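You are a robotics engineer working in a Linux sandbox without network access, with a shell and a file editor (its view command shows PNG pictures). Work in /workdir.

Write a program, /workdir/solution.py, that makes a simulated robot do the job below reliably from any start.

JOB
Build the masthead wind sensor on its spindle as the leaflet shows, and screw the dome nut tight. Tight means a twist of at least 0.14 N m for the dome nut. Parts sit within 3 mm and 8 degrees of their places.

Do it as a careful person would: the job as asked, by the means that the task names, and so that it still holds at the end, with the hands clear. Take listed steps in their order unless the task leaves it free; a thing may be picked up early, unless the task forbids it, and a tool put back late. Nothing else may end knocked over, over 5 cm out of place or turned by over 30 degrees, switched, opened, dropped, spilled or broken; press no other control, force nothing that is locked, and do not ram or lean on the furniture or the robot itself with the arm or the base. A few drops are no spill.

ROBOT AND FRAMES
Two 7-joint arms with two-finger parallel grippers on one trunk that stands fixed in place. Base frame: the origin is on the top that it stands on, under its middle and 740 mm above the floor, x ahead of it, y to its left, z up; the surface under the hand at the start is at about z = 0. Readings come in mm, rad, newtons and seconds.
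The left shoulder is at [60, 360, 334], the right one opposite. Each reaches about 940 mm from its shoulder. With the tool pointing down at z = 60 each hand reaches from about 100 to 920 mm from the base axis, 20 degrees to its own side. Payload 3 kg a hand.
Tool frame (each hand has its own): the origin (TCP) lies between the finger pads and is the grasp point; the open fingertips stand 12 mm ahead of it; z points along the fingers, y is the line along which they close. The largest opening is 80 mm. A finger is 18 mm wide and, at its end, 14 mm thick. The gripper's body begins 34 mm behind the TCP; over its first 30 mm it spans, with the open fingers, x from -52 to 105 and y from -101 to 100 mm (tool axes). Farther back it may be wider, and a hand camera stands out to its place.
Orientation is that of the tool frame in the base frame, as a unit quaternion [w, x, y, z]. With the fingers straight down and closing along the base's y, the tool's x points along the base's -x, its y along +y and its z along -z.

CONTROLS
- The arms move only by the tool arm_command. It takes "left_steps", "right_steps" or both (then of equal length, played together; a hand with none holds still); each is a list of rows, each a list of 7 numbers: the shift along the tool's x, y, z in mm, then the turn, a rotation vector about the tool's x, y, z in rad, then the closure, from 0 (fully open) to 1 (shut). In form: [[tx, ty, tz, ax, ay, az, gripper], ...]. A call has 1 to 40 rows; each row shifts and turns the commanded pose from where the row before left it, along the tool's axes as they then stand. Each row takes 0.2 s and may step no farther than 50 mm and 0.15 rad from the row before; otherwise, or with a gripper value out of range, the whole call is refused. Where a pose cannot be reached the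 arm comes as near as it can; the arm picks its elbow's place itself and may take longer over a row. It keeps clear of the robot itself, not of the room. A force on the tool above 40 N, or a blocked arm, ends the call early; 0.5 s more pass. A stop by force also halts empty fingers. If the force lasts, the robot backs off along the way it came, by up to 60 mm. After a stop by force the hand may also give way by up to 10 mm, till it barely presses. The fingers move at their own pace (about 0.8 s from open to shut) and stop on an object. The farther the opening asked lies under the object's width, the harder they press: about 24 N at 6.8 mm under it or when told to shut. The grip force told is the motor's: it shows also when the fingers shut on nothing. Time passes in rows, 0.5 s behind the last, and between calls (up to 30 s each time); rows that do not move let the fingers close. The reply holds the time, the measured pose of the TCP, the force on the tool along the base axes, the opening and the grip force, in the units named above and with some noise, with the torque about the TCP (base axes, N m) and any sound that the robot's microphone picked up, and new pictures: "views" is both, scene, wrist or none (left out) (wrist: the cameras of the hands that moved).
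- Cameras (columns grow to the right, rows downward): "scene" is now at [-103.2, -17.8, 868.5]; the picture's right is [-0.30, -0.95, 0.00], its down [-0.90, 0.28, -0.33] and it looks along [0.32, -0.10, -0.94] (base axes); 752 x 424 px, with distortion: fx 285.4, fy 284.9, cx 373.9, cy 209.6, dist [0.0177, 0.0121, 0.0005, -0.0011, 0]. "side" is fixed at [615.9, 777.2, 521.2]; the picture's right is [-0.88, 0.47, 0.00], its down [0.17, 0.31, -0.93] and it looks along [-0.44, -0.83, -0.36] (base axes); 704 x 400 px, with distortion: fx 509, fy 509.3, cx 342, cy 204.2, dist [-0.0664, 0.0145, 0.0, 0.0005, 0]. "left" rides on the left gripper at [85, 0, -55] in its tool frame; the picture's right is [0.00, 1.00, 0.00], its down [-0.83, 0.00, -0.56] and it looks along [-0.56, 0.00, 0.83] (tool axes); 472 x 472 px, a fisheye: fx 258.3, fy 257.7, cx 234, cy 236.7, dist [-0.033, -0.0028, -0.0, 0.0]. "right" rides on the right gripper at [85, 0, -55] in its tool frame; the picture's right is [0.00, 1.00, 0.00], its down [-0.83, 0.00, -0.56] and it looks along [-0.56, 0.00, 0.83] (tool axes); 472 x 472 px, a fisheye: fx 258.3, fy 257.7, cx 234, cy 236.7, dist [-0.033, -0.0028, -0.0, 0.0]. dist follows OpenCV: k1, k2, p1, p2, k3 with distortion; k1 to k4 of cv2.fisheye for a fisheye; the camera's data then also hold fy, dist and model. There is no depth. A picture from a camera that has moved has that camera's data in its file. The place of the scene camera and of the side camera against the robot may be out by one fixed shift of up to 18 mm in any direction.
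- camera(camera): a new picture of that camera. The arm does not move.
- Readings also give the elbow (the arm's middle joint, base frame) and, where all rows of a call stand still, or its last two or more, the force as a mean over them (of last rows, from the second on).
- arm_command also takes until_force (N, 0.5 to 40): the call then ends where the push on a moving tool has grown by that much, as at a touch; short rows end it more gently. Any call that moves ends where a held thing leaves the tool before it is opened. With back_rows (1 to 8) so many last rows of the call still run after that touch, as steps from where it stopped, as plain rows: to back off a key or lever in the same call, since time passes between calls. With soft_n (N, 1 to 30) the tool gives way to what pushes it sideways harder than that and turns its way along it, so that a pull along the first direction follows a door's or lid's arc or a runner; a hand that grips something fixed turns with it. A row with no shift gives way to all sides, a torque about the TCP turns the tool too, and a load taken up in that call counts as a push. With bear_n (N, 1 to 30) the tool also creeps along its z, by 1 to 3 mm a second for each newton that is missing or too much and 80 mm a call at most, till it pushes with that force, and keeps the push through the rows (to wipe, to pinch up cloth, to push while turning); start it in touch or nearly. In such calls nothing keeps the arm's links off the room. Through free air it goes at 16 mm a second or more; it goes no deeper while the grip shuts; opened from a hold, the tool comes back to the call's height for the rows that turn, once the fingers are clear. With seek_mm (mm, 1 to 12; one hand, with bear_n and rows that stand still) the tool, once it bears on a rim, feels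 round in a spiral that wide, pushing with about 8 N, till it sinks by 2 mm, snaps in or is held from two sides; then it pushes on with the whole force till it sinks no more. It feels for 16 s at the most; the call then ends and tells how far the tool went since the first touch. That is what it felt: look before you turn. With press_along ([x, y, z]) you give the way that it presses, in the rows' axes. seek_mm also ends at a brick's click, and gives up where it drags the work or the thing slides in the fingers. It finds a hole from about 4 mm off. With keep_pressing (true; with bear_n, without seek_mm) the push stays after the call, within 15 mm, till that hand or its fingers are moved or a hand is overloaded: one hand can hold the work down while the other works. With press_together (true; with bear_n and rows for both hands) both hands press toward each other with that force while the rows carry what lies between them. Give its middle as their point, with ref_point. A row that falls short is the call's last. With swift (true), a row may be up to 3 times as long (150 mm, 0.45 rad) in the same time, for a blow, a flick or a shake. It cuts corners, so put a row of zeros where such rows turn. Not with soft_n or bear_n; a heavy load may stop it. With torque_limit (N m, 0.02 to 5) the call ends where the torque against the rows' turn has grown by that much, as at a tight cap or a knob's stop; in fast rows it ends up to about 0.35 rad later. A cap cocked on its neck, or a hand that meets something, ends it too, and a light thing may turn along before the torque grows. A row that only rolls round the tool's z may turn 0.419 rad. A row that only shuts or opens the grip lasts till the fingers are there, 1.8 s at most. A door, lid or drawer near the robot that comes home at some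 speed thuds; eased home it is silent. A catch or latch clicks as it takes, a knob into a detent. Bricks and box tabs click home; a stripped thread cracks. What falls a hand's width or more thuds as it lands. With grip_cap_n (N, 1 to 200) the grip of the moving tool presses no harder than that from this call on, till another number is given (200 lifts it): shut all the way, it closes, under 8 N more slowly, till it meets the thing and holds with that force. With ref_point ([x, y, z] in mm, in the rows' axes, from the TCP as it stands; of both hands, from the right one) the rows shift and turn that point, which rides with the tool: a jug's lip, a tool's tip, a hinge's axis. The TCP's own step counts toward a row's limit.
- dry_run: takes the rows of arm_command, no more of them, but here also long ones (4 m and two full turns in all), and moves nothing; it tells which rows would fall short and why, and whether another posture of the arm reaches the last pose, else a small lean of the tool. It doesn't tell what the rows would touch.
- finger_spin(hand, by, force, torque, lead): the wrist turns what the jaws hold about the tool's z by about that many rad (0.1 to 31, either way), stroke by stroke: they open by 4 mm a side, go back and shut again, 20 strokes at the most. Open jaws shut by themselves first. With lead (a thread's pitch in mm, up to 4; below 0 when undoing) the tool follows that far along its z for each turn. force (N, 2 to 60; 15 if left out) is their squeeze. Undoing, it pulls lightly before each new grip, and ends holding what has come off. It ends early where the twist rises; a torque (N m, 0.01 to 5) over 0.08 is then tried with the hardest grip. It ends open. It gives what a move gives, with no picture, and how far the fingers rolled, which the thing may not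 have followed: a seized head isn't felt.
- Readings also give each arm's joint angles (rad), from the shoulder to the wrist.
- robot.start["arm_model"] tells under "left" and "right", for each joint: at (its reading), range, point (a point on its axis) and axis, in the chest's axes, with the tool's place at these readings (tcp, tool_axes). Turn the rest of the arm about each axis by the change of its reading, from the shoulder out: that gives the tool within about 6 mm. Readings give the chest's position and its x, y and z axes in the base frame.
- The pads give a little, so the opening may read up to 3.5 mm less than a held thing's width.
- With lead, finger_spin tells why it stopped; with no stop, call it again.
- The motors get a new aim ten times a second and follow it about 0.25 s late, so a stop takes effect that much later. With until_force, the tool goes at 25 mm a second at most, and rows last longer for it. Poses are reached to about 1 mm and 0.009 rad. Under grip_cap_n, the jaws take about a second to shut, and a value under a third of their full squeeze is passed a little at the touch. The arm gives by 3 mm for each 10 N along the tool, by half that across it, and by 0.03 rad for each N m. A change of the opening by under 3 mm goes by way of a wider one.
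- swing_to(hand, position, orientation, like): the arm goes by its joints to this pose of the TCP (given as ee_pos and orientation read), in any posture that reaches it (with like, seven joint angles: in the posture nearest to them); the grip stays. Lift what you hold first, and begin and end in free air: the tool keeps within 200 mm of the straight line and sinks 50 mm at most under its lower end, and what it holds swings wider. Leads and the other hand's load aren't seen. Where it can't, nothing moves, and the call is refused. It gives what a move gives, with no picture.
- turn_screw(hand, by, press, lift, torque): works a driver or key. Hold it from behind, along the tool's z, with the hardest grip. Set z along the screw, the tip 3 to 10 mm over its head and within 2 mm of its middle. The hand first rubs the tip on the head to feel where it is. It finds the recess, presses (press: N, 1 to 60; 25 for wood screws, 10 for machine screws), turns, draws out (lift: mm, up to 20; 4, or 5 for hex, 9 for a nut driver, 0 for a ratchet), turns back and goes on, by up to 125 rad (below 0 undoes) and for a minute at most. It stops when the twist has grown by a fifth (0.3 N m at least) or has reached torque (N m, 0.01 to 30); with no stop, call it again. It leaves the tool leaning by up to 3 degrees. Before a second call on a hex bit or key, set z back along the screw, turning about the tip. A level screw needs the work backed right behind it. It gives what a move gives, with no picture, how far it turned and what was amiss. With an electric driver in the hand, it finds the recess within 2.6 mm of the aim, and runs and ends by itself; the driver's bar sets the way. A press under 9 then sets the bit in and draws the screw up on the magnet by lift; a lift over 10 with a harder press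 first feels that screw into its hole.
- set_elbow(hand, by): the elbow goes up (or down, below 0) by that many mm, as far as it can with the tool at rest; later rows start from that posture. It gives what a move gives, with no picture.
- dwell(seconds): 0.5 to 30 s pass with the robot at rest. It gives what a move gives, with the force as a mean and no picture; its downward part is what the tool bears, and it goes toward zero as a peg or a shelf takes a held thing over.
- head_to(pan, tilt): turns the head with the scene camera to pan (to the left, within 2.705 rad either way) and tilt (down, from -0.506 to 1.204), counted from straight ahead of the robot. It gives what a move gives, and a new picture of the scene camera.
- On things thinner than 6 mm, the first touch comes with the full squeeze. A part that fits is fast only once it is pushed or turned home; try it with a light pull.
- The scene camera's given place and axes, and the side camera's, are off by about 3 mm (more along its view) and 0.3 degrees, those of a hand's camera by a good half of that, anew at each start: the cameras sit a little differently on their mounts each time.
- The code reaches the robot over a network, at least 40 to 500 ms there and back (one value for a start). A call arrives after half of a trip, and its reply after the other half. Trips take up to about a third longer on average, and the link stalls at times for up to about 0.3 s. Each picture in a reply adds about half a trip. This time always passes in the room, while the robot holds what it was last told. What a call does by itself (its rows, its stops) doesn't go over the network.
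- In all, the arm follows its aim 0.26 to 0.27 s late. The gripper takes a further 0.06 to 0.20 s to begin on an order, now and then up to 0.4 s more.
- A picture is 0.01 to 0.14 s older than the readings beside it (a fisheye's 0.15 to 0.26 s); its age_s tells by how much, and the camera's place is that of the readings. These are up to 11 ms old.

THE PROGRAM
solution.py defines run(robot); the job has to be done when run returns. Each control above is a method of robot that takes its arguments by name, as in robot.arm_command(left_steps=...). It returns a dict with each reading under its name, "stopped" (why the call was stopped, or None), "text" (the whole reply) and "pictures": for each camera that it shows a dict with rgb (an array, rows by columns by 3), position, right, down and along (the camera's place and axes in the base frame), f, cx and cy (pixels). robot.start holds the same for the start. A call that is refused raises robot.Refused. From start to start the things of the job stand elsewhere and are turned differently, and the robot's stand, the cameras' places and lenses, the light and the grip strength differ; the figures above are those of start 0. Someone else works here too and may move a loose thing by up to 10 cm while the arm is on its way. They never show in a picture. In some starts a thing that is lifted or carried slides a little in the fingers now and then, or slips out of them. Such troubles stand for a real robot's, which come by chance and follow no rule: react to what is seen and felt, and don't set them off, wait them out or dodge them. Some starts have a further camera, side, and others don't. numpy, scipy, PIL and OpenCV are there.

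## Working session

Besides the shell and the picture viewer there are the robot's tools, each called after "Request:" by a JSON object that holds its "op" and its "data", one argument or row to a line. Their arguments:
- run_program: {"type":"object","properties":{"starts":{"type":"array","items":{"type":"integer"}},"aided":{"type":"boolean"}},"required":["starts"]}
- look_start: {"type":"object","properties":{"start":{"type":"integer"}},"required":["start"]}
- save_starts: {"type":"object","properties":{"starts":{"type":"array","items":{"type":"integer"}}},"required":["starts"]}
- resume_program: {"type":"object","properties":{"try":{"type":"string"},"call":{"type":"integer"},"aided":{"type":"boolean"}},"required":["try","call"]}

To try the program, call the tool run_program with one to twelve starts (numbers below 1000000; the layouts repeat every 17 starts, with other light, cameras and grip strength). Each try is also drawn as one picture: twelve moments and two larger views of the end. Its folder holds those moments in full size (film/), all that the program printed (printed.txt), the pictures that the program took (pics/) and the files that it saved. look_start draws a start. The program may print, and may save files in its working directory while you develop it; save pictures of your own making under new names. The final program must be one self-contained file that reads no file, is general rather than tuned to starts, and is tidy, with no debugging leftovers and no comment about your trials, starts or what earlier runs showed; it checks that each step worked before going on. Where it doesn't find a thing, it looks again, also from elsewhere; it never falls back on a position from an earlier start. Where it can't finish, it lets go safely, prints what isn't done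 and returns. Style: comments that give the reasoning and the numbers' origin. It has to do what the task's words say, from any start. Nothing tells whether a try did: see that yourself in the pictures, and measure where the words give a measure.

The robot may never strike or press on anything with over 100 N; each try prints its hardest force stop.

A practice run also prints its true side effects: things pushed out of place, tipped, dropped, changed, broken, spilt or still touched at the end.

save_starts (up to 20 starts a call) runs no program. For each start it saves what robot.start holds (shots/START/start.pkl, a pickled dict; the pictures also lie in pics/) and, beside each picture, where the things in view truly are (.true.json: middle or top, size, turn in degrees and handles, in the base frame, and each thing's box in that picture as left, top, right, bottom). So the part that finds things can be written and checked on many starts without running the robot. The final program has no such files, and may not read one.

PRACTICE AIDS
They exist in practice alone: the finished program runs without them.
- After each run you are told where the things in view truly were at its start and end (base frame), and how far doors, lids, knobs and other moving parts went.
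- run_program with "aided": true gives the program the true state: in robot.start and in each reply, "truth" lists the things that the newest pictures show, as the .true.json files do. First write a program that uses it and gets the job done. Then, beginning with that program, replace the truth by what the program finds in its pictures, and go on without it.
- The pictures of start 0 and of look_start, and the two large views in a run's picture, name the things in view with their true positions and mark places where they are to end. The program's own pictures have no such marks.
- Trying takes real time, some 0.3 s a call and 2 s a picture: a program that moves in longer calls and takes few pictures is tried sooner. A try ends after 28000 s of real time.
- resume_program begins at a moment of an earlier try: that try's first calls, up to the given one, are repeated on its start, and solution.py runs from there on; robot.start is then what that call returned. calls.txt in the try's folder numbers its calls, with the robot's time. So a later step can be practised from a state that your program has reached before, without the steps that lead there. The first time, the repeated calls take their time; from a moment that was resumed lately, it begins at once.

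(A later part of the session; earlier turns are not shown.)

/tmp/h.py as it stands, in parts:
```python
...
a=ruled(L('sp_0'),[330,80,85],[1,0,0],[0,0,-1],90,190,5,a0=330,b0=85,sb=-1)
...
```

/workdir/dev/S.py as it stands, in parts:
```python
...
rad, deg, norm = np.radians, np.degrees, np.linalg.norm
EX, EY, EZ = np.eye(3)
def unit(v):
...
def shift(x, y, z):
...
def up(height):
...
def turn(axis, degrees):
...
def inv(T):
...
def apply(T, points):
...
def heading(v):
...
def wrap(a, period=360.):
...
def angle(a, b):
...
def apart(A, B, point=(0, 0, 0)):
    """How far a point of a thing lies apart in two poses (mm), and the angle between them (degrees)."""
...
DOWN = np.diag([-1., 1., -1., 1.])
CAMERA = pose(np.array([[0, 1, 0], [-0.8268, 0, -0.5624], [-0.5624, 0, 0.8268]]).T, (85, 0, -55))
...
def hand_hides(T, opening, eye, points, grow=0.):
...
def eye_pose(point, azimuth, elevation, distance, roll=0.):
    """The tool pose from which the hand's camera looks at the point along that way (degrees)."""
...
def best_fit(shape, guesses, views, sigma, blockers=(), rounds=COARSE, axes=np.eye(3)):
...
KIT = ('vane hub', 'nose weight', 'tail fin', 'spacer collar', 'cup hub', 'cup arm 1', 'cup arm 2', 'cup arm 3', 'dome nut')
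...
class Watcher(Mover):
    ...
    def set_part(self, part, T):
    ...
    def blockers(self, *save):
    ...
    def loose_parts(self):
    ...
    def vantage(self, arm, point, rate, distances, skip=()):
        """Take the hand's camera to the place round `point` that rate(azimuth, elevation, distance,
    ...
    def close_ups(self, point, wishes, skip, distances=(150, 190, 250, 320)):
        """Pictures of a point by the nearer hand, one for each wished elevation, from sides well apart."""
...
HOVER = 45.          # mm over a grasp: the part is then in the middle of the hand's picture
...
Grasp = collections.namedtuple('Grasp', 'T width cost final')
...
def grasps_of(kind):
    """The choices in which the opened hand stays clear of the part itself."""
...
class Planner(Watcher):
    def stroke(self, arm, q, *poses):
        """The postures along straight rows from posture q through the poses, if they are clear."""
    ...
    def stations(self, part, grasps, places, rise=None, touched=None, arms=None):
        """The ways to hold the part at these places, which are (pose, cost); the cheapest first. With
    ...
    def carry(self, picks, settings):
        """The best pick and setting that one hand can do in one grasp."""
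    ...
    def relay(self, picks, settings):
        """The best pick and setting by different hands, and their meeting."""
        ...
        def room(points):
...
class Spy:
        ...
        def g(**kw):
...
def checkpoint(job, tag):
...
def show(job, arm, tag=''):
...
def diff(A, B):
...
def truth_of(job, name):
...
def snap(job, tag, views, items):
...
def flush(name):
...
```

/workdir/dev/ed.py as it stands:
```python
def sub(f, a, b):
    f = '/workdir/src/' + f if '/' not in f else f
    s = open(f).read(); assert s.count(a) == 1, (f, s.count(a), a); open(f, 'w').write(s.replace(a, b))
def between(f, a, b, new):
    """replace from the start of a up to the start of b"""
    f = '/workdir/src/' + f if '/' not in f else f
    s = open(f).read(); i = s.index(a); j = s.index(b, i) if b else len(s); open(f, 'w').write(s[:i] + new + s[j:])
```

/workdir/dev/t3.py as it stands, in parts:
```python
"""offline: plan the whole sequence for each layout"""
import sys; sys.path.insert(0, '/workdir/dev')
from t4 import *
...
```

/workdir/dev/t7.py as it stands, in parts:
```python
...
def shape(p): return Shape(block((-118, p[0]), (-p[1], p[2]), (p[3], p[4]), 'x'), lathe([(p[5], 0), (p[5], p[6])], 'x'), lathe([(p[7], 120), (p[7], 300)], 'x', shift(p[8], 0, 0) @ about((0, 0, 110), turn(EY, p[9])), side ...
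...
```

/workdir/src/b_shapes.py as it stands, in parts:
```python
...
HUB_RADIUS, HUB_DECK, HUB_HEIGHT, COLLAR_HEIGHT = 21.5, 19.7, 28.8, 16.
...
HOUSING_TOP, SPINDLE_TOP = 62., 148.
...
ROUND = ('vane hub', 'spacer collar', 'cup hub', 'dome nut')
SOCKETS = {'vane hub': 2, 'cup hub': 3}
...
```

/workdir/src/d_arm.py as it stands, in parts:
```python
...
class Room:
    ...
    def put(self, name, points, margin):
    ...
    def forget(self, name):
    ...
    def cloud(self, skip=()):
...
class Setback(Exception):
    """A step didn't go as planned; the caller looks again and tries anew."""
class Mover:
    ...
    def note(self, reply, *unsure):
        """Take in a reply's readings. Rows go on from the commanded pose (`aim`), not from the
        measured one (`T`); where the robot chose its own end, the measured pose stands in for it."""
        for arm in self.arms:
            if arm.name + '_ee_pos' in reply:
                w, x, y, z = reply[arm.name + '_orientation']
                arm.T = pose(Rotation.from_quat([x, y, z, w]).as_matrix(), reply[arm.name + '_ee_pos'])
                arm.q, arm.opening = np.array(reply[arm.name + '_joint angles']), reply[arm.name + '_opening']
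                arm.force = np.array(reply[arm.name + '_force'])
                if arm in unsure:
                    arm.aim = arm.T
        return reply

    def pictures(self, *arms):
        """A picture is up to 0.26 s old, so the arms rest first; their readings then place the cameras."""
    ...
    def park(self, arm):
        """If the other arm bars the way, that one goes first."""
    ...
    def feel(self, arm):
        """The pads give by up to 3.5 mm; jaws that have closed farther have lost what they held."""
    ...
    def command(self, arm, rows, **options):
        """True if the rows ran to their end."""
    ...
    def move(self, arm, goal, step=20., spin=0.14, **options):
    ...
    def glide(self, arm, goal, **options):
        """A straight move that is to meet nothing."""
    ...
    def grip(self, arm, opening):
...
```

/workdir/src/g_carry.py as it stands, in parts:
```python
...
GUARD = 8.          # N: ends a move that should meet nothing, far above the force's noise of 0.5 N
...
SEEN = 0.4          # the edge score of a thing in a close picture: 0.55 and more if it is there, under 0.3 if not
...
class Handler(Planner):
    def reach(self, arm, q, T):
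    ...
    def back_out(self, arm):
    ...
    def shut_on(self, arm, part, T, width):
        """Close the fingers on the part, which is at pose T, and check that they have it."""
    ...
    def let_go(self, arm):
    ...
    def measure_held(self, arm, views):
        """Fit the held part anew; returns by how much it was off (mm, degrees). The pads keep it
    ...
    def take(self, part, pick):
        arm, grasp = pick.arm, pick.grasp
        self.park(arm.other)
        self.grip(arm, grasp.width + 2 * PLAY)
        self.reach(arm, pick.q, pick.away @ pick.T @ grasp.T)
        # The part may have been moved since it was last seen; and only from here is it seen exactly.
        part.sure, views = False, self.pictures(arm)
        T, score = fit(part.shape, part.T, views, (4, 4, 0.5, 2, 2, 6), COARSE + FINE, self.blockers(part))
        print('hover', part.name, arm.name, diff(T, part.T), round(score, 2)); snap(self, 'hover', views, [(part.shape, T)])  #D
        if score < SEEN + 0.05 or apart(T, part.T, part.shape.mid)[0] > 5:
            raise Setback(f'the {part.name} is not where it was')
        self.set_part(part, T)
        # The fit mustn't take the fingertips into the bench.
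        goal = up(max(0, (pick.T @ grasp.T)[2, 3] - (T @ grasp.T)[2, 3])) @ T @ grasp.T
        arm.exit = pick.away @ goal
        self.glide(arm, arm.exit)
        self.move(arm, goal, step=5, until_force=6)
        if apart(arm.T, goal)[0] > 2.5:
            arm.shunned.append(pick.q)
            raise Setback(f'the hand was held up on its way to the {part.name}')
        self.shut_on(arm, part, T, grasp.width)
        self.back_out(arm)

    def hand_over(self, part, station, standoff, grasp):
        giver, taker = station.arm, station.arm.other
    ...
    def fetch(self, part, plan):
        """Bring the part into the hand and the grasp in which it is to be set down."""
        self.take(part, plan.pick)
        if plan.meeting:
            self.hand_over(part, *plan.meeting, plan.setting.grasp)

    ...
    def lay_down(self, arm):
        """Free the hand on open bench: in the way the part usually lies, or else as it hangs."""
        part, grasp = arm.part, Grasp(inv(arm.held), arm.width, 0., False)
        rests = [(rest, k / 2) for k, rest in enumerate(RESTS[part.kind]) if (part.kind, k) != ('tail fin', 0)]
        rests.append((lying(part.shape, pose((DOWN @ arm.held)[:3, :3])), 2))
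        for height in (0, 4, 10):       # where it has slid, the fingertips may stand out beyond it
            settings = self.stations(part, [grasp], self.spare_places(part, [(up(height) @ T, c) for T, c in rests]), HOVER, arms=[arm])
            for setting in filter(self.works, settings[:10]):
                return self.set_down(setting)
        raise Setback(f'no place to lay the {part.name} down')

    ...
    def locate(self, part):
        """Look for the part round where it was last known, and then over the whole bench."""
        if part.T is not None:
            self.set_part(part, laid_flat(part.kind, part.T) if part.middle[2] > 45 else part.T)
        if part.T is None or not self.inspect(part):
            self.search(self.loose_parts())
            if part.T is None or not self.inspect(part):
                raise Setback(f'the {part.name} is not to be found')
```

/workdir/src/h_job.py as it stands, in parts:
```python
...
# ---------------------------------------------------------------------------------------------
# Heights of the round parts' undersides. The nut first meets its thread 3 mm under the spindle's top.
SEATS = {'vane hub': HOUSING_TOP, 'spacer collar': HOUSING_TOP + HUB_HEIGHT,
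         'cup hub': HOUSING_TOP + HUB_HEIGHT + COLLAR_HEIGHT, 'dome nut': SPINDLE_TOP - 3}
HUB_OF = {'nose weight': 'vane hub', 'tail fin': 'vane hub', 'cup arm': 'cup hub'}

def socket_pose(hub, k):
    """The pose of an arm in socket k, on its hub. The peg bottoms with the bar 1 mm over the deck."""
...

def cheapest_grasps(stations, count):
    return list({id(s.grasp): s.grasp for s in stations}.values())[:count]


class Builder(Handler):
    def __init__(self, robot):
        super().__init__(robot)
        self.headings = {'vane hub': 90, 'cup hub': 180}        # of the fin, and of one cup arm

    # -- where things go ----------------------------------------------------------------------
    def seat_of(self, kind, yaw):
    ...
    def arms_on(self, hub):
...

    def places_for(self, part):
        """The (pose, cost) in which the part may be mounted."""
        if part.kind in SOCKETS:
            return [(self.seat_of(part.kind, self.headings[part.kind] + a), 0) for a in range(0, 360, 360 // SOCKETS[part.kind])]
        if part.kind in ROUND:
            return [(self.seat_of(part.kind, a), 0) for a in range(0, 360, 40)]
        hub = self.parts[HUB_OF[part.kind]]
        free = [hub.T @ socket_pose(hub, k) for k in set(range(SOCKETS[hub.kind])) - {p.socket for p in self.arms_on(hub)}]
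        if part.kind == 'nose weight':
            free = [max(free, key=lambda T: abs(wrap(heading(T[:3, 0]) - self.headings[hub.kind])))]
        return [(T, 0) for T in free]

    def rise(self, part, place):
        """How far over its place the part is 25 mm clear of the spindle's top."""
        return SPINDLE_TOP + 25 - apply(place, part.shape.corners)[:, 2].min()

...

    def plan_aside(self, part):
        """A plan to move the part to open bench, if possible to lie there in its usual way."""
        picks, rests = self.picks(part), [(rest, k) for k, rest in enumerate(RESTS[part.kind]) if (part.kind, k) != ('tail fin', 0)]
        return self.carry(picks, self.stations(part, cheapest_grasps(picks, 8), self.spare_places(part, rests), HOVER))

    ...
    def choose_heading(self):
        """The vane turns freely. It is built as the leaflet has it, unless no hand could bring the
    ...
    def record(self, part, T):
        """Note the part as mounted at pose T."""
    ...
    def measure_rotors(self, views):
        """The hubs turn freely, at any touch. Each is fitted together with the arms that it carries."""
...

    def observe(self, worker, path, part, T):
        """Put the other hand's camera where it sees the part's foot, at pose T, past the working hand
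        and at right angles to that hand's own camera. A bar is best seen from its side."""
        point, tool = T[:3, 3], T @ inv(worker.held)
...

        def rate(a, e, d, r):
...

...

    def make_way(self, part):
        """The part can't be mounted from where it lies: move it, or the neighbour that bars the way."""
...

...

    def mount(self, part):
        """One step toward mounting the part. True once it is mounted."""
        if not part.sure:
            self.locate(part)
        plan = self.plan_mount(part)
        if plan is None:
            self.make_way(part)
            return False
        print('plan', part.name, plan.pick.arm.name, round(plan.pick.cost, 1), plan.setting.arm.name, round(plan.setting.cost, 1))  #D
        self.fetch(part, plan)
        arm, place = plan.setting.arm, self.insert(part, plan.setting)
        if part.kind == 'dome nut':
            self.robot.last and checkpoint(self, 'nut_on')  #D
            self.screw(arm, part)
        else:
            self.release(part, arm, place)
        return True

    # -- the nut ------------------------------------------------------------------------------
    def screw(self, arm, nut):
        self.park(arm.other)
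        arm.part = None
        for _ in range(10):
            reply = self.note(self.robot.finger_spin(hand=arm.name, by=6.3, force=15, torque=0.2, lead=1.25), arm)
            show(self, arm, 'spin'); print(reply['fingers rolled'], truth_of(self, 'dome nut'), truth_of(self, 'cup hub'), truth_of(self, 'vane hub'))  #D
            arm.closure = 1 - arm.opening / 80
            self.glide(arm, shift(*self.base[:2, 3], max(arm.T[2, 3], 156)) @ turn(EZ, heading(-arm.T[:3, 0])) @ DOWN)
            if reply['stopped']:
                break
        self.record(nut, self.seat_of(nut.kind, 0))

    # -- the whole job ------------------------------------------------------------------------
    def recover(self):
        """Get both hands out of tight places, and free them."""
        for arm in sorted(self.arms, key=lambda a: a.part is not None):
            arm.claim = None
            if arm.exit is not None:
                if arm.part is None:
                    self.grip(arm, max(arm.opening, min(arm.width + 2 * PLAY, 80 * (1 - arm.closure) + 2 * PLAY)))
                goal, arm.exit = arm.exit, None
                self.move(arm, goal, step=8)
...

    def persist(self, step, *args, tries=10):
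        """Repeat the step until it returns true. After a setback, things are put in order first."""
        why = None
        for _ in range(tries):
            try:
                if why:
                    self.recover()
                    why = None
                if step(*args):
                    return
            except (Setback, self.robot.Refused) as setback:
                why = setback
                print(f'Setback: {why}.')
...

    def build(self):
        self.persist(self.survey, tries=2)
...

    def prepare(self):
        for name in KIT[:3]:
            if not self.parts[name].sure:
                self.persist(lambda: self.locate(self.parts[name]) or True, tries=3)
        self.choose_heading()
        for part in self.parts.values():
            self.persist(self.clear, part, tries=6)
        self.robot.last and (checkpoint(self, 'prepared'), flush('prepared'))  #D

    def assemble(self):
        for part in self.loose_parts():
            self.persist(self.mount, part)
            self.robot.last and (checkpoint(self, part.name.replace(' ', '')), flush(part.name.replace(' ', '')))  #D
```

View /workdir/v/a.png

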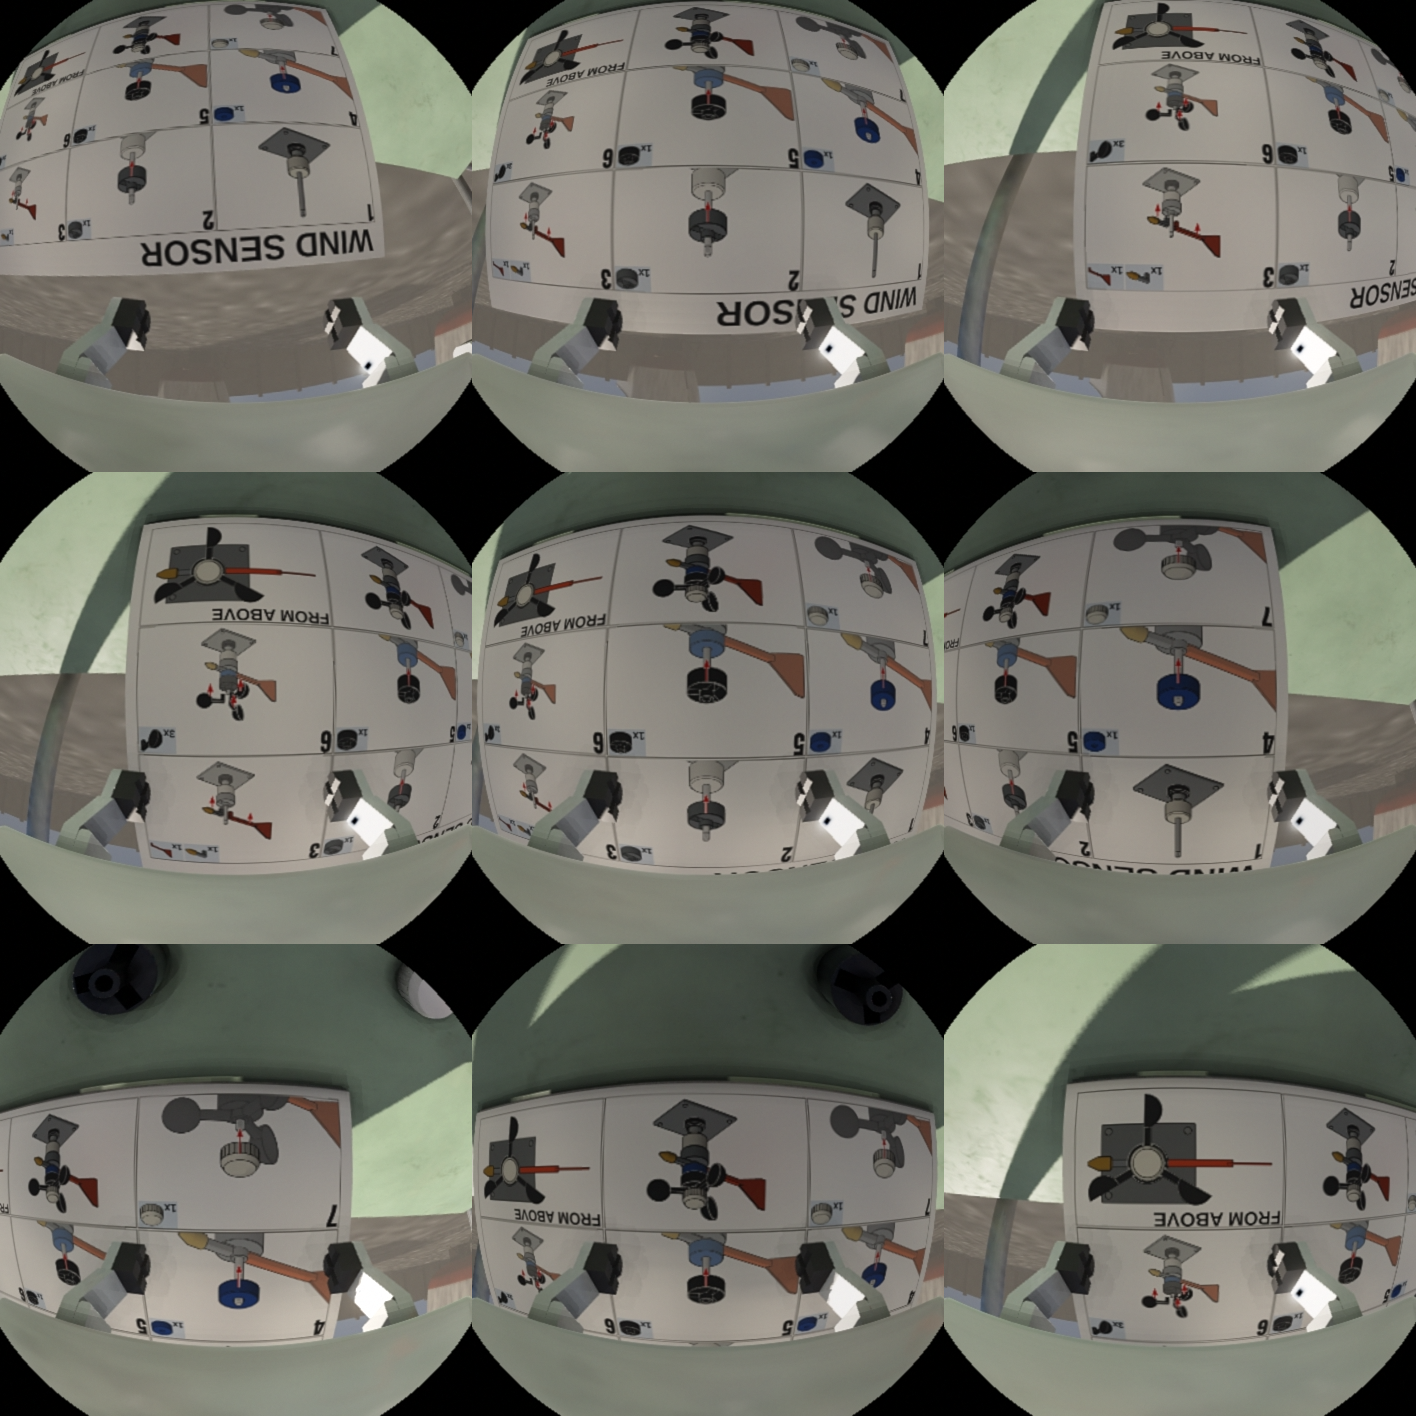

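```bash
cd /workdir && cp -r src /tmp/src_before_insert && cat > /tmp/e1.py <<'EOF'
import sys; sys.path.insert(0, '/workdir/dev')
from ed import *
sub('d_arm.py', """                arm.force = np.array(reply[arm.name + '_force'])
""", """                arm.torque = np.array(reply[arm.name + '_torque'])
                arm.force = np.array(reply[arm.name + '_force'])  #D
""")
sub('g_carry.py', """        self.shut_on(arm, part, T, grasp.width)
        self.back_out(arm)

    def hand_over""", """        self.shut_on(arm, part, T, grasp.width)

    def hand_over""")
sub('g_carry.py', """        self.take(part, plan.pick)
        if plan.meeting""", """        self.take(part, plan.pick)
        self.back_out(plan.pick.arm)
        if plan.meeting""")
sub('h_job.py', """HUB_OF = {""", """NUT_SEAT = 136.5        # the nut's underside when it is screwed down on the cup hub's boss
NUT_HOLD = 18.5         # the TCP over that underside: the fingertips then just clear the cups
PITCH = 1.25            # mm that the nut sinks in a turn
TWIST = 0.28            # N m: twice what the job asks, since the wrist reads it only to 0.03
HUB_OF = {""")
between('h_job.py', "    def rise(self", "    def plan_aside", '''    def nearest_place(self, part, T):
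        """The part's place that is nearest to pose T. A round part is in place at any heading."""
        if part.kind in ROUND:
            return self.seat_of(part.kind, heading(T[:3, 0]))
        return min((place for place, _ in self.places_for(part)), key=lambda place: apart(place, T)[0])

    def on_spindle(self, part):
        return part.T is not None and part.T[2, 3] > HOUSING_TOP - 5 and norm((part.T - self.base)[:2, 3]) < 30

    def settings(self, part, places, grasps=None, arms=None):
        """The ways to come straight down to these places, from where the part is 25 mm clear of the spindle's top."""
        rise = SPINDLE_TOP + 25 - apply(places[0][0], part.shape.corners)[:, 2].min()
        grasps = [g for g in grasps_of(part.kind) if g.final] if grasps is None else grasps
        return self.stations(part, grasps, places, rise, HUB_OF.get(part.kind), arms)

    def picks(self, part):
        lie = [(part.T, 0)]
        return self.settings(part, lie) if self.on_spindle(part) else self.stations(part, grasps_of(part.kind), lie)

    def plan_mount(self, part):
        picks, places = self.picks(part), self.places_for(part)
        # An upright round part can be put down and taken anew; the others may have to change hands.
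        if part.kind in ROUND and part.T[2, 2] > 0.8:
            return self.carry(picks, self.settings(part, places, cheapest_grasps([p for p in picks if p.grasp.final], 24)))
        settings = self.settings(part, places)
        return self.carry(picks, settings) or self.relay(picks, settings)

''')
between('h_job.py', "    def observe(self", "    def make_way", '''    def review(self, part, views):
        """Look for the part at its place. Seen there it is `sure`; seated within the job's 3 mm and 8 degrees, it is mounted."""
        part.mounted = False
        place = self.nearest_place(part, part.T)
        if part.kind == 'dome nut':
            place[2, 3] = NUT_SEAT
        T, score = best_fit(part.shape, [up(h) @ place for h in (0, 5, 10)], views, (1, 1, 3, 4, 4, 4), self.blockers(part))
        print('placed', part.name, diff(T, place), round(score, 2)); snap(self, 'placed', views, [(part.shape, T)])  #D
        part.sure = score > SEEN
        if part.sure:
            self.set_part(part, T)
            off, turned = apart(T, place)
            if off < 2.5 and turned < 8:        # half a millimetre is left for the measurement
                self.record(part, T)

    def look_over(self, part):
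        """Review the part in two pictures from the side, taken for that purpose."""
        point = self.nearest_place(part, part.T)[:3, 3]
        views = self.close_ups(point, (28, 15), ('spindle', *(p.name for p in self.parts.values() if self.on_spindle(p))))
        self.measure_rotors(views)
        self.review(part, views)

    # -- mounting -----------------------------------------------------------------------------
    def approach(self, setting):
        """Hold the part over its place. The other hand's camera goes where it sees the part's foot
        past the working hand, at right angles to that hand's own camera; a bar is best seen from its side."""
        worker, part, T = setting.arm, setting.arm.part, setting.away @ setting.T
        point, tool = T[:3, 3], T @ setting.grasp.T
        keys, own = apply(T, part.shape.cloud[norm(part.shape.cloud, axis=1) < 25][::4]), (tool @ CAMERA)[:3, 3] - point

        def rate(a, e, d, r):
            eye = (eye_pose(point, a, e, d, r) @ CAMERA)[:3, 3]
            return (4 * hand_hides(tool, worker.opening, eye, keys, 2).mean() + 3 * (1 - np.sin(rad(angle(eye - point, own))))
                    + d / 80 + abs(e - 25) / 40 + 2 * (part.kind in HUB_OF) * abs(unit(eye - point) @ T[:3, 0]))
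        worker.exit = None
        self.park(worker.other)
        self.reach(worker, setting.q, tool)
        path = self.stroke(worker, worker.q, setting.T @ setting.grasp.T)
        if path is None:
            raise Setback(f'the {worker.name} arm cannot go down from this posture')
        worker.claim = np.vstack([path[::max(1, len(path) // 3)], path[-1]])
        self.room.put(part.name, apply(T, part.shape.cloud), 10)
        found = self.vantage(worker.other, point, rate, (160, 210, 270, 340), ('spindle', part.name))
        self.room.forget(part.name)
        worker.claim = None
        if not found:
            raise Setback('no place to watch from')

    def lower(self, arm, place):
        """Lower the held part until it bears. If that is on a rim, it feels round for the way in. True if it gets there."""
        def height():
            return (arm.T @ arm.held)[2, 3] - place[2, 3]
        # Over 5 N a bar begins to pivot in the fingers; a bore rubs on the spindle with as much.
        push = 5 if arm.part.kind in (*HUB_OF, 'dome nut') else 12
        self.move(arm, up(-3) @ place @ inv(arm.held), step=4, until_force=push - 1)
        print('down', arm.part.name, diff(arm.T @ arm.held, place), arm.force)  #D
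        touch = height()
        if touch > 2:
            self.command(arm, [[0.] * 6 + [arm.closure]] * 4, bear_n=push, seek_mm=3, press_along=(-arm.T[2, :3]).tolist())
            arm.aim = arm.T
            if 2 < height() < touch - 2:        # it is in, but one such call goes only so far
                self.move(arm, up(-3 - height()) @ arm.aim, step=4, until_force=push - 1)
            print('sought', arm.part.name, diff(arm.T @ arm.held, place), arm.force)  #D
        return height() < 2.5

    def insert(self, part, setting):
        """Line the held part up over its place in both hands' pictures, and lower it into that place.
        It is measured well above it: lower down, black on black leaves no edges to go by."""
        arm = setting.arm
        self.approach(setting)
        for _ in range(4):
            views, place = self.pictures(arm, arm.other), setting.T
            self.measure_held(arm, views)
            if part.kind in HUB_OF:
                self.measure_rotors(views)
                place = self.nearest_place(part, place)
            tool = place @ inv(arm.held)
            if part.kind == 'dome nut' and (angle(tool[:3, 2], -EZ) > 5 or norm((tool - place)[:2, 3]) > 2):
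                raise Setback('the dome nut sits askew in the fingers')
            off, turned = apart(tool, setting.T @ setting.grasp.T)
            if off > 4 or turned > 7:       # it has slid, or the hub has turned: the way that was checked no longer holds
                anew = self.settings(part, self.places_for(part), [setting.grasp._replace(T=inv(arm.held))], [arm])
                setting = next(filter(self.works, anew[:10]), None)
                print('replanned', round(off, 1), round(turned, 1), setting is not None)  #D
                if setting is None:
                    raise Setback(f'the {part.name} cannot be mounted as it is held now')
                self.approach(setting)
                continue
            arm.exit = setting.away @ tool
            self.glide(arm, arm.exit, until_force=GUARD)
            if self.lower(arm, place):
                return
            self.glide(arm, up(arm.exit[2, 3] - arm.aim[2, 3]) @ arm.aim, step=8)
        raise Setback(f'the {part.name} does not go into its place')

    def release(self, arm, part):
        """Let go, and check the part and its neighbours on the hub: the next ring will lock them in."""
        self.let_go(arm)
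        part.sure = False
        self.back_out(arm)
        views = self.pictures(arm, arm.other)
        self.measure_rotors(views)
        for p in [part] + [p for p in self.parts.values() if p.mounted and part.kind in HUB_OF and HUB_OF.get(p.kind) == HUB_OF[part.kind]]:
            self.review(p, views)
            p.sure = p.mounted      # else it gets a closer look before it is touched

''')
between('h_job.py', "    def mount(self", "    # -- the whole job", '''    def mount(self, part):
        """One step toward mounting the part. True once it is mounted. One that hangs in its place
        without being seated is taken out and put in anew."""
        if not part.sure and self.on_spindle(part):
            self.look_over(part)
            if part.mounted:
                return True
        if not part.sure:
            self.locate(part)
        if part.kind == 'dome nut' and self.on_spindle(part):
            return True
        plan = self.plan_mount(part)
        if plan is None:
            self.make_way(part)
            return False
        print('plan', part.name, plan.pick.arm.name, round(plan.pick.cost, 1), plan.setting.arm.name, round(plan.setting.cost, 1))  #D
        self.fetch(part, plan)
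        self.insert(part, plan.setting)
        if part.kind != 'dome nut':
            self.release(plan.setting.arm, part)
        return part.mounted or part.kind == 'dome nut'

    # -- the nut ------------------------------------------------------------------------------
    def run_down(self, arm):
        """Spin the nut until it binds. After each turn the hand is set square on the spindle again."""
        for _ in range(10):     # it takes 6 turns
            reply = self.note(self.robot.finger_spin(hand=arm.name, by=6.3, force=15, torque=0.2, lead=PITCH), arm)
            show(self, arm, 'spin'); print(reply['fingers rolled'], truth_of(self, 'dome nut'), truth_of(self, 'cup hub'), truth_of(self, 'vane hub'))  #D
            arm.closure = 1 - arm.opening / 80
            square = shift(*self.base[:2, 3], max(arm.T[2, 3], NUT_SEAT + NUT_HOLD + 1)) @ turn(EZ, heading(-arm.T[:3, 0])) @ DOWN
            arm.exit = up(HOVER) @ square
            self.glide(arm, square)
            if reply['stopped']:
                return
        raise Setback('the dome nut does not bind')

    def tighten(self, arm):
        """Turn on by feel. The last of the turn adds up to 0.1 N m for each step of 1.5 degrees."""
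        opening = arm.opening
        for _ in range(4):
            if self.stroke(arm, arm.q, arm.aim @ turn(EZ, 30)) is None:
                self.glide(arm, arm.aim @ turn(EZ, -60))
            self.grip(arm, 0)
            twists = []
            while len(twists) < 20 and max(twists, default=0) < TWIST:
                self.move(arm, arm.aim @ turn(EZ, 1.5))
                twists.append(arm.torque[2])
            print('twists', twists, truth_of(self, 'dome nut'), truth_of(self, 'cup hub'), truth_of(self, 'vane hub'))  #D
            self.grip(arm, opening)
            if twists[-1] >= TWIST:
                return twists[-1]
        raise Setback('the dome nut does not get tight')

    def fasten(self, nut):
        """One step toward having the nut screwed down and tight. True once it is."""
        if not self.mount(nut):
            return False
        arm = next((a for a in self.arms if a.part is nut), None)
        if arm is None:     # it was let go on its thread
            pick = next(filter(self.works, self.picks(nut)[:10]), None)
            if pick is None:
                raise Setback('no hand gets at the dome nut')
            arm = pick.arm
            self.take(nut, pick)
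        self.robot.last and checkpoint(self, 'nut_on')  #D
        self.park(arm.other)
        arm.part, nut.mounted, nut.sure = None, False, False
        self.set_part(nut, self.seat_of(nut.kind, 0))
        self.run_down(arm)
        twist = self.tighten(arm)
        self.robot.last and checkpoint(self, 'tight')  #D
        self.back_out(arm)
        self.look_over(nut)
        if nut.mounted:
            self.twist = twist
        return nut.mounted

''')
between('h_job.py', "    def build(self", None, '''    def prepare(self):
        """Make sure of every part, and move those that the half-built sensor would bar the way to."""
        for part in self.parts.values():
            self.persist(lambda: part.sure or self.locate(part), tries=4)
        self.choose_heading()
        for part in self.parts.values():
            try:
                self.persist(self.clear, part, tries=5)
            except Setback:
                self.recover()      # the way may still be free in its turn
        self.robot.last and (checkpoint(self, 'prepared'), flush('prepared'))  #D

    def assemble(self):
        """Always the first part that is loose: one that was mounted may have been knocked out again."""
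        for _ in range(2 * len(KIT)):
            part = self.loose_parts()[0]
            if part.kind == 'dome nut':
                return self.persist(self.fasten, part)
            self.persist(self.mount, part)
            self.robot.last and (checkpoint(self, part.name.replace(' ', '')), flush(part.name.replace(' ', '')))  #D
        raise Setback('parts keep coming loose')

    def build(self):
        self.persist(self.survey, tries=3)
        self.robot.last and checkpoint(self, 'survey')  #D
        self.prepare()
        self.assemble()

    def withdraw(self):
        """Leave the hands empty and clear of the work."""
        self.recover()
        for arm in self.arms:
            self.park(arm)
        return True


def run(robot):
    builder = Builder(robot)
    for step in (builder.build, lambda: builder.persist(builder.withdraw, tries=3)):
        try:
            step()
        except Setback as setback:
            print(f'Giving up: {setback}.')
    undone = [p.name for p in builder.loose_parts()] + ['tightening the dome nut'] * (builder.twist is None)
    print('Not done: ' + ', '.join(undone) if undone else f'The sensor is built; the dome nut is tight at {builder.twist:.2f} N m.')
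''')
sub('h_job.py', """        self.headings = {'vane hub': 90, 'cup hub': 180}        # of the fin, and of one cup arm
""", """        self.headings = {'vane hub': 90, 'cup hub': 180}        # of the fin, and of one cup arm
        self.twist = None                                       # with which the nut was tightened
""")
sub('g_carry.py', """                raise Setback(f'the {part.name} is not to be found')
""", """                raise Setback(f'the {part.name} is not to be found')
        return True
""")
EOF
python3 /tmp/e1.py && python3 build.py && grep -n "rise(\|\.observe\|check_place" src/*.py dev/t3.py dev/t4.py; cat dev/t3.py dev/t4.py
```

```text
"""offline: plan the whole sequence for each layout"""
import sys; sys.path.insert(0, '/workdir/dev')
from t4 import *
def desc(s):
    G = s.T @ s.grasp.T; return f'{s.arm.name[0]}{s.cost:.1f}(lean {angle(G[:3, 2], -EZ):.0f} x{s.grasp.T[0, 3]:.0f})'
def text(plan): return 'NO PLAN' if plan is None else f'{desc(plan.pick)} {desc(plan.setting)}' + (f' meet {plan.meeting[0].T[:3, 3].round()} {plan.meeting[0].cost:.1f}' if plan.meeting else '')
def aside(job, part, tag):
    plan = job.plan_aside(part); print(f'  {tag} {part.name} at {part.middle[:2].round()} aside:', text(plan), plan.setting.T[:2, 3].round() if plan else '')
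    if plan: job.set_part(part, plan.setting.T)
    else:
        plan = job.plan_shove(part); print('    shove', plan and (desc(plan[0]), plan[1][:2, 3]))
        if plan: job.set_part(part, shift(*plan[1][:3, 3] * 0.8) @ part.T)
    return plan
for n in map(int, sys.argv[1:]):
    job = setup(n); t0 = time.process_time()
    if n == 4: job.set_part(job.parts['nose weight'], unkeep('/workdir/runs/021_start38/insp_noseweight.pkl')['T'])
    job.choose_heading(); print('layout', n, job.base[:2, 3], job.headings['vane hub'])
    for name in KIT:
        if job.hemmed_in(job.parts[name]): aside(job, job.parts[name], 'hemmed')
    for name in KIT:
        part = job.parts[name]; plan = job.plan_mount(part)
        for _ in range(3):
            if plan is None and aside(job, part, 'no plan'): plan = job.plan_mount(part)
        if plan is None or plan.pick.cost > 3 or plan.setting.cost > 2.5 or (plan.meeting and part.kind != 'cup arm'):
            print(f'  {name:14s} at {part.middle[:2].round()} {text(plan)}', flush=True)
        job.record(part, plan.setting.T if plan else job.places_for(part)[0][0])
    print('  cpu', round(time.process_time() - t0))
import sys; sys.path.insert(0, '/workdir/dev')
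from fake import *
class R:
    def __init__(s, st): s.start = st
def setup(n):
    st = load_start(n); job = Builder(R(st)); truth_survey(job, st['truth'])
    for a in job.arms: a.q = REST.copy(); a.T = a.aim = a.fk(REST)[0]
    return job
def why(job, part, grasps=None, place=None, rise=HOVER, top=8):
    place = part.T if place is None else place
    rows = []
    for g in grasps or grasps_of(part.kind):
        T = place @ g.T
        if T[2, 2] > -0.5: continue
        gaps = {}
        for name in job.room.things:
            if name == part.name: continue
            others = tuple(k for k in job.room.things if k != name)
            gaps[name] = min(job.room.hand_gap(up(h) @ T, g.width + 10, others, 8.)[0] for h in (0, rise / 2, rise))
        w = min(gaps, key=gaps.get); rows.append((gaps[w], w, T, g))
    rows.sort(key=lambda r: -r[0])
    print(part.name, len(rows), collections.Counter((r[1] if r[0] <= -2 else 'free') for r in rows))
    for gp, w, T, g in rows[:top]:
        s = f'  gap {gp:.1f} {w} z={T[:3,2].round(2)} x={T[:3,0].round(2)} final={g.final}'
        if gp > -2:
            for arm in job.arms:
                G = up(rise) @ T; seeds = np.vstack([arm.q, SEEDS])
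                q, miss = arm.ik(np.repeat(G[None], len(seeds), 0), seeds, 28, 0.4); ok = miss < 2e-3
                if not ok.any(): s += f'\n      {arm.name}: no ik'; continue
                q = q[ok]; sl = arm.slack(q); ag = job.arm_gap(arm, q, True); k = np.argmax(np.minimum(sl * 25, ag))
                s += f'\n      {arm.name}: q={q[k]} slack {sl[k]:.2f} armgap {ag[k]:.0f} stroke {job.stroke(arm, q[k], T) is not None} follow {arm.follow(q[k], [T]) is not None} ' + ' '.join(f'{a}={b}' for a, b in terms(job, arm, q[k]).items() if a == 'pair' or b < 12)
        print(s)
def terms(job, arm, q):
    C, r, n = arm.balls(q), arm.radius, arm.link_balls
    O = arm.other.balls(REST)[0]; D = norm(C[0][:, None] - O, axis=-1) - r[:, None] - arm.other.radius
    return dict(room_up=job.room.ball_gap(C[:, 2:8], r[2:8] + 6, (arm.name + ' foot',))[0].round(), room_low=job.room.ball_gap(C[:, 8:n], r[8:n] + 3)[0].round(),
                own=((norm(C[:, 12:, None] - C[:, None, :4], axis=-1) - r[12:, None] - r[:4]).min() - 10).round(), other=(D.min() - 15).round(), pair=tuple(map(int, np.unravel_index(D.argmin(), D.shape))))
if __name__ == '__main__':
    job = setup(int(sys.argv[1]))
    for n in sys.argv[2:]: why(job, job.parts[n])
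```

```bash
cd /workdir && cat > /tmp/e2.py <<'EOF'
import sys; sys.path.insert(0, '/workdir/dev')
from ed import *
between('h_job.py', "    def places_for(self", "    def on_spindle", '''    def free_sockets(self, part):
        hub = self.parts[HUB_OF[part.kind]]
        return [hub.T @ socket_pose(hub, k) for k in set(range(SOCKETS[hub.kind])) - {p.socket for p in self.arms_on(hub)}]

    def places_for(self, part):
        """The (pose, cost) in which the part may be mounted."""
        if part.kind in SOCKETS:
            return [(self.seat_of(part.kind, self.headings[part.kind] + a), 0) for a in range(0, 360, 360 // SOCKETS[part.kind])]
        if part.kind in ROUND:
            return [(self.seat_of(part.kind, a), 0) for a in range(0, 360, 40)]
        free = self.free_sockets(part)
        if part.kind == 'nose weight':
            free = [max(free, key=lambda T: abs(wrap(heading(T[:3, 0]) - self.headings['vane hub'])))]
        return [(T, 0) for T in free]

''')
between('h_job.py', "    def review(self", "    # -- mounting", '''    def review(self, part, views):
        """Look for the part in its place. Seen there it is `sure`; seated within the job's 3 mm and 8 degrees, it is mounted."""
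        part.mounted = False
        if part.kind in HUB_OF:
            places = self.free_sockets(part)
        else:       # a round part is in place at any heading
            places = [self.seat_of(part.kind, 0 if part.T is None else heading(part.T[:3, 0]))]
        T, score = best_fit(part.shape, [up(h) @ place for place in places for h in (0, 5, 10)], views, (1, 1, 3, 4, 4, 4), self.blockers(part))
        off, turned = min(apart(T, place) for place in places)
        print('placed', part.name, diff(T, nearest(places, T)), round(score, 2)); snap(self, 'placed', views, [(part.shape, T)])  #D
        part.sure = score > SEEN
        if part.sure:
            self.set_part(part, T)
            if off < 2.5 and turned < 8:        # half a millimetre is left for the measurement
                self.record(part, T)

    def look_over(self, part):
        """Review the part in two pictures from the side, taken for that purpose."""
        point = self.seat_of(HUB_OF.get(part.kind, part.kind), 0)[:3, 3] + 15 * EZ
        views = self.close_ups(point, (28, 15), ('spindle', *(p.name for p in self.parts.values() if self.on_spindle(p))))
        self.measure_rotors(views)
        self.review(part, views)

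''')
sub('h_job.py', "place = self.nearest_place(part, place)", "place = nearest(self.free_sockets(part), place)")
sub('h_job.py', "def cheapest_grasps", '''def nearest(poses, T):
    return min(poses, key=lambda other: apart(other, T))


def cheapest_grasps''')
between('h_job.py', "# Heights of the round parts", "NUT_HOLD =", '''# Heights of the round parts' undersides; the nut's when it is screwed down on the cup hub's boss.
SEATS = {'vane hub': HOUSING_TOP, 'spacer collar': HOUSING_TOP + HUB_HEIGHT,
         'cup hub': HOUSING_TOP + HUB_HEIGHT + COLLAR_HEIGHT, 'dome nut': 136.5}
THREAD = 8.5            # mm over its seat, 3 mm under the spindle's top, the nut meets its thread
''')
sub('h_job.py', "# the TCP over that underside:", "# the TCP over its underside:")
sub('h_job.py', "return [(self.seat_of(part.kind, a), 0) for a in range(0, 360, 40)]", "return [(up(THREAD * (part.kind == 'dome nut')) @ self.seat_of(part.kind, a), 0) for a in range(0, 360, 40)]")
sub('h_job.py', "NUT_SEAT + NUT_HOLD + 1", "SEATS['dome nut'] + NUT_HOLD + 1")
sub('h_job.py', "self.set_part(nut, self.seat_of(nut.kind, 0))", "self.set_part(nut, up(THREAD / 2) @ self.seat_of(nut.kind, 0))")
sub('h_job.py', "if not part.sure and self.on_spindle(part):", "if not part.sure and (part.T is None or self.on_spindle(part)):")
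sub('h_job.py', "self.room.put(part.name, apply(T, part.shape.cloud), 10)", "self.room.put(part.name, np.vstack([apply(G, part.shape.cloud) for G in np.linspace(T, setting.T, 4)]), 10)")
sub('h_job.py', "twists.append(arm.torque[2])", "twists.append(abs(arm.torque[2]))")
sub('g_carry.py', """        part, grasp = arm.part, Grasp(inv(arm.held), arm.width, 0., False)
""", """        part, grasp = arm.part, Grasp(inv(arm.held), arm.width, 0., False)
        self.room.forget(part.name)
""")
between('h_job.py', "    def prepare(self", "    def assemble", '''    def prepare(self):
        """Make sure of every part, and move those that the half-built sensor would bar the way to.
        What fails here isn't final: with fewer things on the bench it may still work in the part's turn."""
        for part in self.parts.values():
            self.persist(lambda: part.sure or self.locate(part), tries=2)
        if self.parts['tail fin'].sure:
            self.choose_heading()
        for part in self.parts.values():
            if part.T is not None:
                self.persist(self.clear, part, tries=5)
        self.robot.last and (checkpoint(self, 'prepared'), flush('prepared'))  #D

''')
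between('h_job.py', "    def persist(self", "    def prepare", '''    def persist(self, step, *args, tries=10):
        """Repeat the step until it returns true. After a setback, things are put in order first."""
        for _ in range(tries):
            try:
                self.recover()
                if step(*args):
                    return True
            except (Setback, self.robot.Refused) as setback:
                print(f'Setback: {setback}.')
        return False

''')
between('h_job.py', "    def assemble(self", None, '''    def assemble(self):
        """Always the first part that is loose: one that was mounted may have been knocked out again."""
        for _ in range(2 * len(KIT)):
            part = self.loose_parts()[0]
            if part.kind == 'dome nut':
                return self.persist(self.fasten, part)
            if not self.persist(self.mount, part):
                break
            self.robot.last and (checkpoint(self, part.name.replace(' ', '')), flush(part.name.replace(' ', '')))  #D
        return False

    def withdraw(self):
        for arm in self.arms:
            self.park(arm)
        return True


def run(robot):
    builder = Builder(robot)
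    try:
        if builder.persist(builder.survey, tries=3):
            builder.robot.last and checkpoint(builder, 'survey')  #D
            builder.prepare()
            builder.assemble()
    finally:
        clear = builder.persist(builder.withdraw, tries=4)
    undone = ([f'mounting the {p.name}' for p in builder.loose_parts()]
              + ['tightening the dome nut'] * (builder.twist is None) + ['taking the hands away'] * (not clear))
    print('Not done: ' + ', '.join(undone) if undone else f'The sensor is built; the dome nut is tight at {builder.twist:.2f} N m.')
''')
EOF
python3 /tmp/e2.py && python3 build.py && (python3 dev/t3.py 0 1 2 3 4 5 6 7 8 > /tmp/t3a.txt 2>&1 & python3 dev/t3.py 9 10 11 12 13 14 15 16 > /tmp/t3b.txt 2>&1; wait; cat /tmp/t3a.txt /tmp/t3b.txt)
```

```text
Still running in the background as job /tmp/bash_jobs.1000/5b361f3565b2 (pid 5914).
```

```bash
cat /tmp/t3a.txt /tmp/t3b.txt; top -bn1 | head -12; env | grep -i thread
```

```text
layout 0 [220. -20.] 90
  tail fin       at [218. 272.] r3.1(lean 14 x41) r2.4(lean 12 x41)
  cpu 38
layout 1 [320. -20.] 90
  hemmed cup arm 2 at [321.  38.] aside: r0.7(lean 2 x43) r1.6(lean 2 x43) [ 542. -413.]
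  cpu 69
layout 2 [320. -20.] 90
  hemmed cup arm 3 at [171. -97.] aside: l2.4(lean 9 x43) l2.4(lean 9 x43) [559. 296.]
  cpu 66
layout 3 [320.  80.] 90
  hemmed cup arm 1 at [208. 122.] aside: r1.4(lean 14 x43) r1.5(lean 14 x43) [ 429. -153.]
  cpu 73
layout 4 [270.  30.] 90
  hemmed spacer collar at [245. 153.] aside: l1.0(lean 42 x0) l1.1(lean 42 x0) [470. 270.]
  no plan nose weight at [228.  35.] aside: l5.5(lean 18 x16) l4.6(lean 6 x16) [464. 418.]
  no plan nose weight at [440. 420.] aside: l1.2(lean 6 x16) l4.6(lean 6 x16) [464. 418.]
  no plan nose weight at [440. 420.] aside: l1.2(lean 6 x16) l4.6(lean 6 x16) [464. 418.]
  nose weight    at [440. 420.] NO PLAN
  tail fin       at [268. 322.] l3.3(lean 2 x55) l2.5(lean 0 x55)
  no plan cup arm 2 at [ 221. -264.] aside: NO PLAN 
    shove None
  no plan cup arm 2 at [ 221. -264.] aside: NO PLAN 
    shove None
  no plan cup arm 2 at [ 221. -264.] aside: NO PLAN 
    shove None
  cup arm 2      at [ 221. -264.] NO PLAN
  cpu 98
layout 5 [320.  30.] 90
  hemmed cup arm 1 at [286. -25.] aside: l0.7(lean 2 x43) l1.2(lean 2 x43) [489. 297.]
  no plan cup arm 3 at [ 221. -356.] aside: r2.3(lean 14 x43) r1.4(lean 14 x43) [ 451. -237.]
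  cpu 67
layout 6 [320.  80.] 90
  hemmed cup arm 2 at [327.  -8.] aside: l1.5(lean 9 x43) l2.6(lean 9 x43) [512. 337.]
  cup arm 1      at [ 494. -260.] r4.1(lean 22 x43) l0.7(lean 10 x8) meet [505. 188. 158.] 2.1
  cpu 69
layout 7 [320.  80.] 90
  hemmed spacer collar at [336. 198.] aside: r1.4(lean 42 x0) r1.2(lean 42 x0) [ 560. -180.]
  tail fin       at [318. 372.] l2.6(lean 14 x41) l2.6(lean 12 x41)
layout 9 [320. -20.] 90
  no plan cup arm 2 at [ 255. -221.] aside: l2.6(lean 5 x43) l1.7(lean 5 x43) [471. 184.]
  cpu 69
layout 10 [320.  80.] 90
  hemmed cup arm 3 at [425.  89.] aside: l0.4(lean 2 x43) l1.6(lean 2 x43) [541. 363.]
  no plan nose weight at [331. -14.] aside: r0.9(lean 7 x12) r2.0(lean 7 x12) [ 538. -390.]
  cpu 75
layout 11 [270. -20.] 90
  cpu 70
layout 12 [270.  30.] 90
  hemmed cup arm 1 at [234. -46.] aside: l0.5(lean 2 x43) l1.3(lean 2 x43) [459. 327.]
  tail fin       at [268. 322.] l3.3(lean 2 x55) l2.6(lean 0 x55)
  cup arm 3      at [ 441. -139.] r4.1(lean 22 x43) l0.8(lean 10 x8) meet [436. -15. 276.] 2.9
  cpu 60
layout 13 [320.  30.] 90
  hemmed cup arm 1 at [247. -54.] aside: r0.4(lean 14 x43) r1.3(lean 14 x43) [ 422. -263.]
  hemmed dome nut at [296. 115.] aside: r0.7(lean 0 x0) r1.5(lean 0 x0) [ 530. -360.]
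  no plan nose weight at [127. 237.] aside: NO PLAN 
    shove None
  no plan nose weight at [127. 237.] aside: NO PLAN 
    shove None
  no plan nose weight at [127. 237.] aside: NO PLAN 
    shove None
  nose weight    at [127. 237.] NO PLAN
  cpu 69
layout 14 [270. 130.] 70
  hemmed cup arm 3 at [416.  81.] aside: NO PLAN 
    shove None
  no plan nose weight at [311. 112.] aside: r3.3(lean 4 x6) r2.9(lean 4 x6) [ 571. -259.]
  tail fin       at [268. 422.] l3.3(lean 2 x55) l3.4(lean 0 x55)
  cup hub        at [157. 241.] l3.5(lean 35 x0) l1.3(lean 35 x0)
  cup arm 2      at [ 186. -252.] l4.5(lean 22 x43) r1.0(lean 10 x8) meet [ 276. -202.  195.] 2.3
  no plan cup arm 3 at [416.  81.] aside: NO PLAN 
    shove None
  no plan cup arm 3 at [416.  81.] aside: NO PLAN 
    shove None
  no plan cup arm 3 at [416.  81.] aside: NO PLAN 
    shove None
  cup arm 3      at [416.  81.] NO PLAN
  cpu 55
layout 15 [320.  80.] 90
  tail fin       at [318. 372.] l2.6(lean 14 x41) l2.6(lean 12 x41)
  no plan spacer collar at [196. 386.] aside: NO PLAN 
    shove None
  no plan spacer collar at [196. 386.] aside: l4.2(lean 25 x0) l2.4(lean 25 x0) [410. 360.]
  cpu 71
layout 16 [320. -20.] 90
  hemmed cup arm 1 at [500.   6.] aside: NO PLAN 
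    shove None
  hemmed cup arm 3 at [389.  24.] aside: l1.0(lean 2 x43) l1.5(lean 2 x43) [518. 353.]
  cup arm 1      at [500.   6.] l3.5(lean 22 x43) r0.6(lean 10 x8) meet [ 425. -214.  182.] 2.0
  cpu 71
top - 23:49:01 up  6:19,  0 users,  load average: 1.95, 2.05, 1.18
Tasks: 77 total, 2 running, 75 sleep, 0 d-sleep, 0 stopped, 0 zombie
%Cpu(s): 38.1 us, 11.9 sy,  0.0 ni, 47.6 id,  0.0 wa,  0.0 hi,  0.0 si,  2.4 st 
MiB Mem :   3987.3 total,   3461.3 free,    436.8 used,    311.7 buff/cache     
MiB Swap:      0.0 total,      0.0 free,      0.0 used.   3550.5 avail Mem 

  PID USER      PR  NI    VIRT    RES    SHR S  %CPU  %MEM     TIME+ COMMAND
 5920 agent     20   0  504364 113148  48668 R  97.6   2.8   9:42.33 python3.13
 5946 agent     20   0    8484   5560   3300 R   4.9   0.1   0:00.01 top
    1 root      10 -10   68648  13808   9816 S   0.0   0.3   1:14.04 process_a+
    2 root      20   0       0      0      0 S   0.0   0.0   0:00.00 kthreadd
    3 root      20   0       0      0      0 S   0.0   0.0   0:00.00 pool_work+
```

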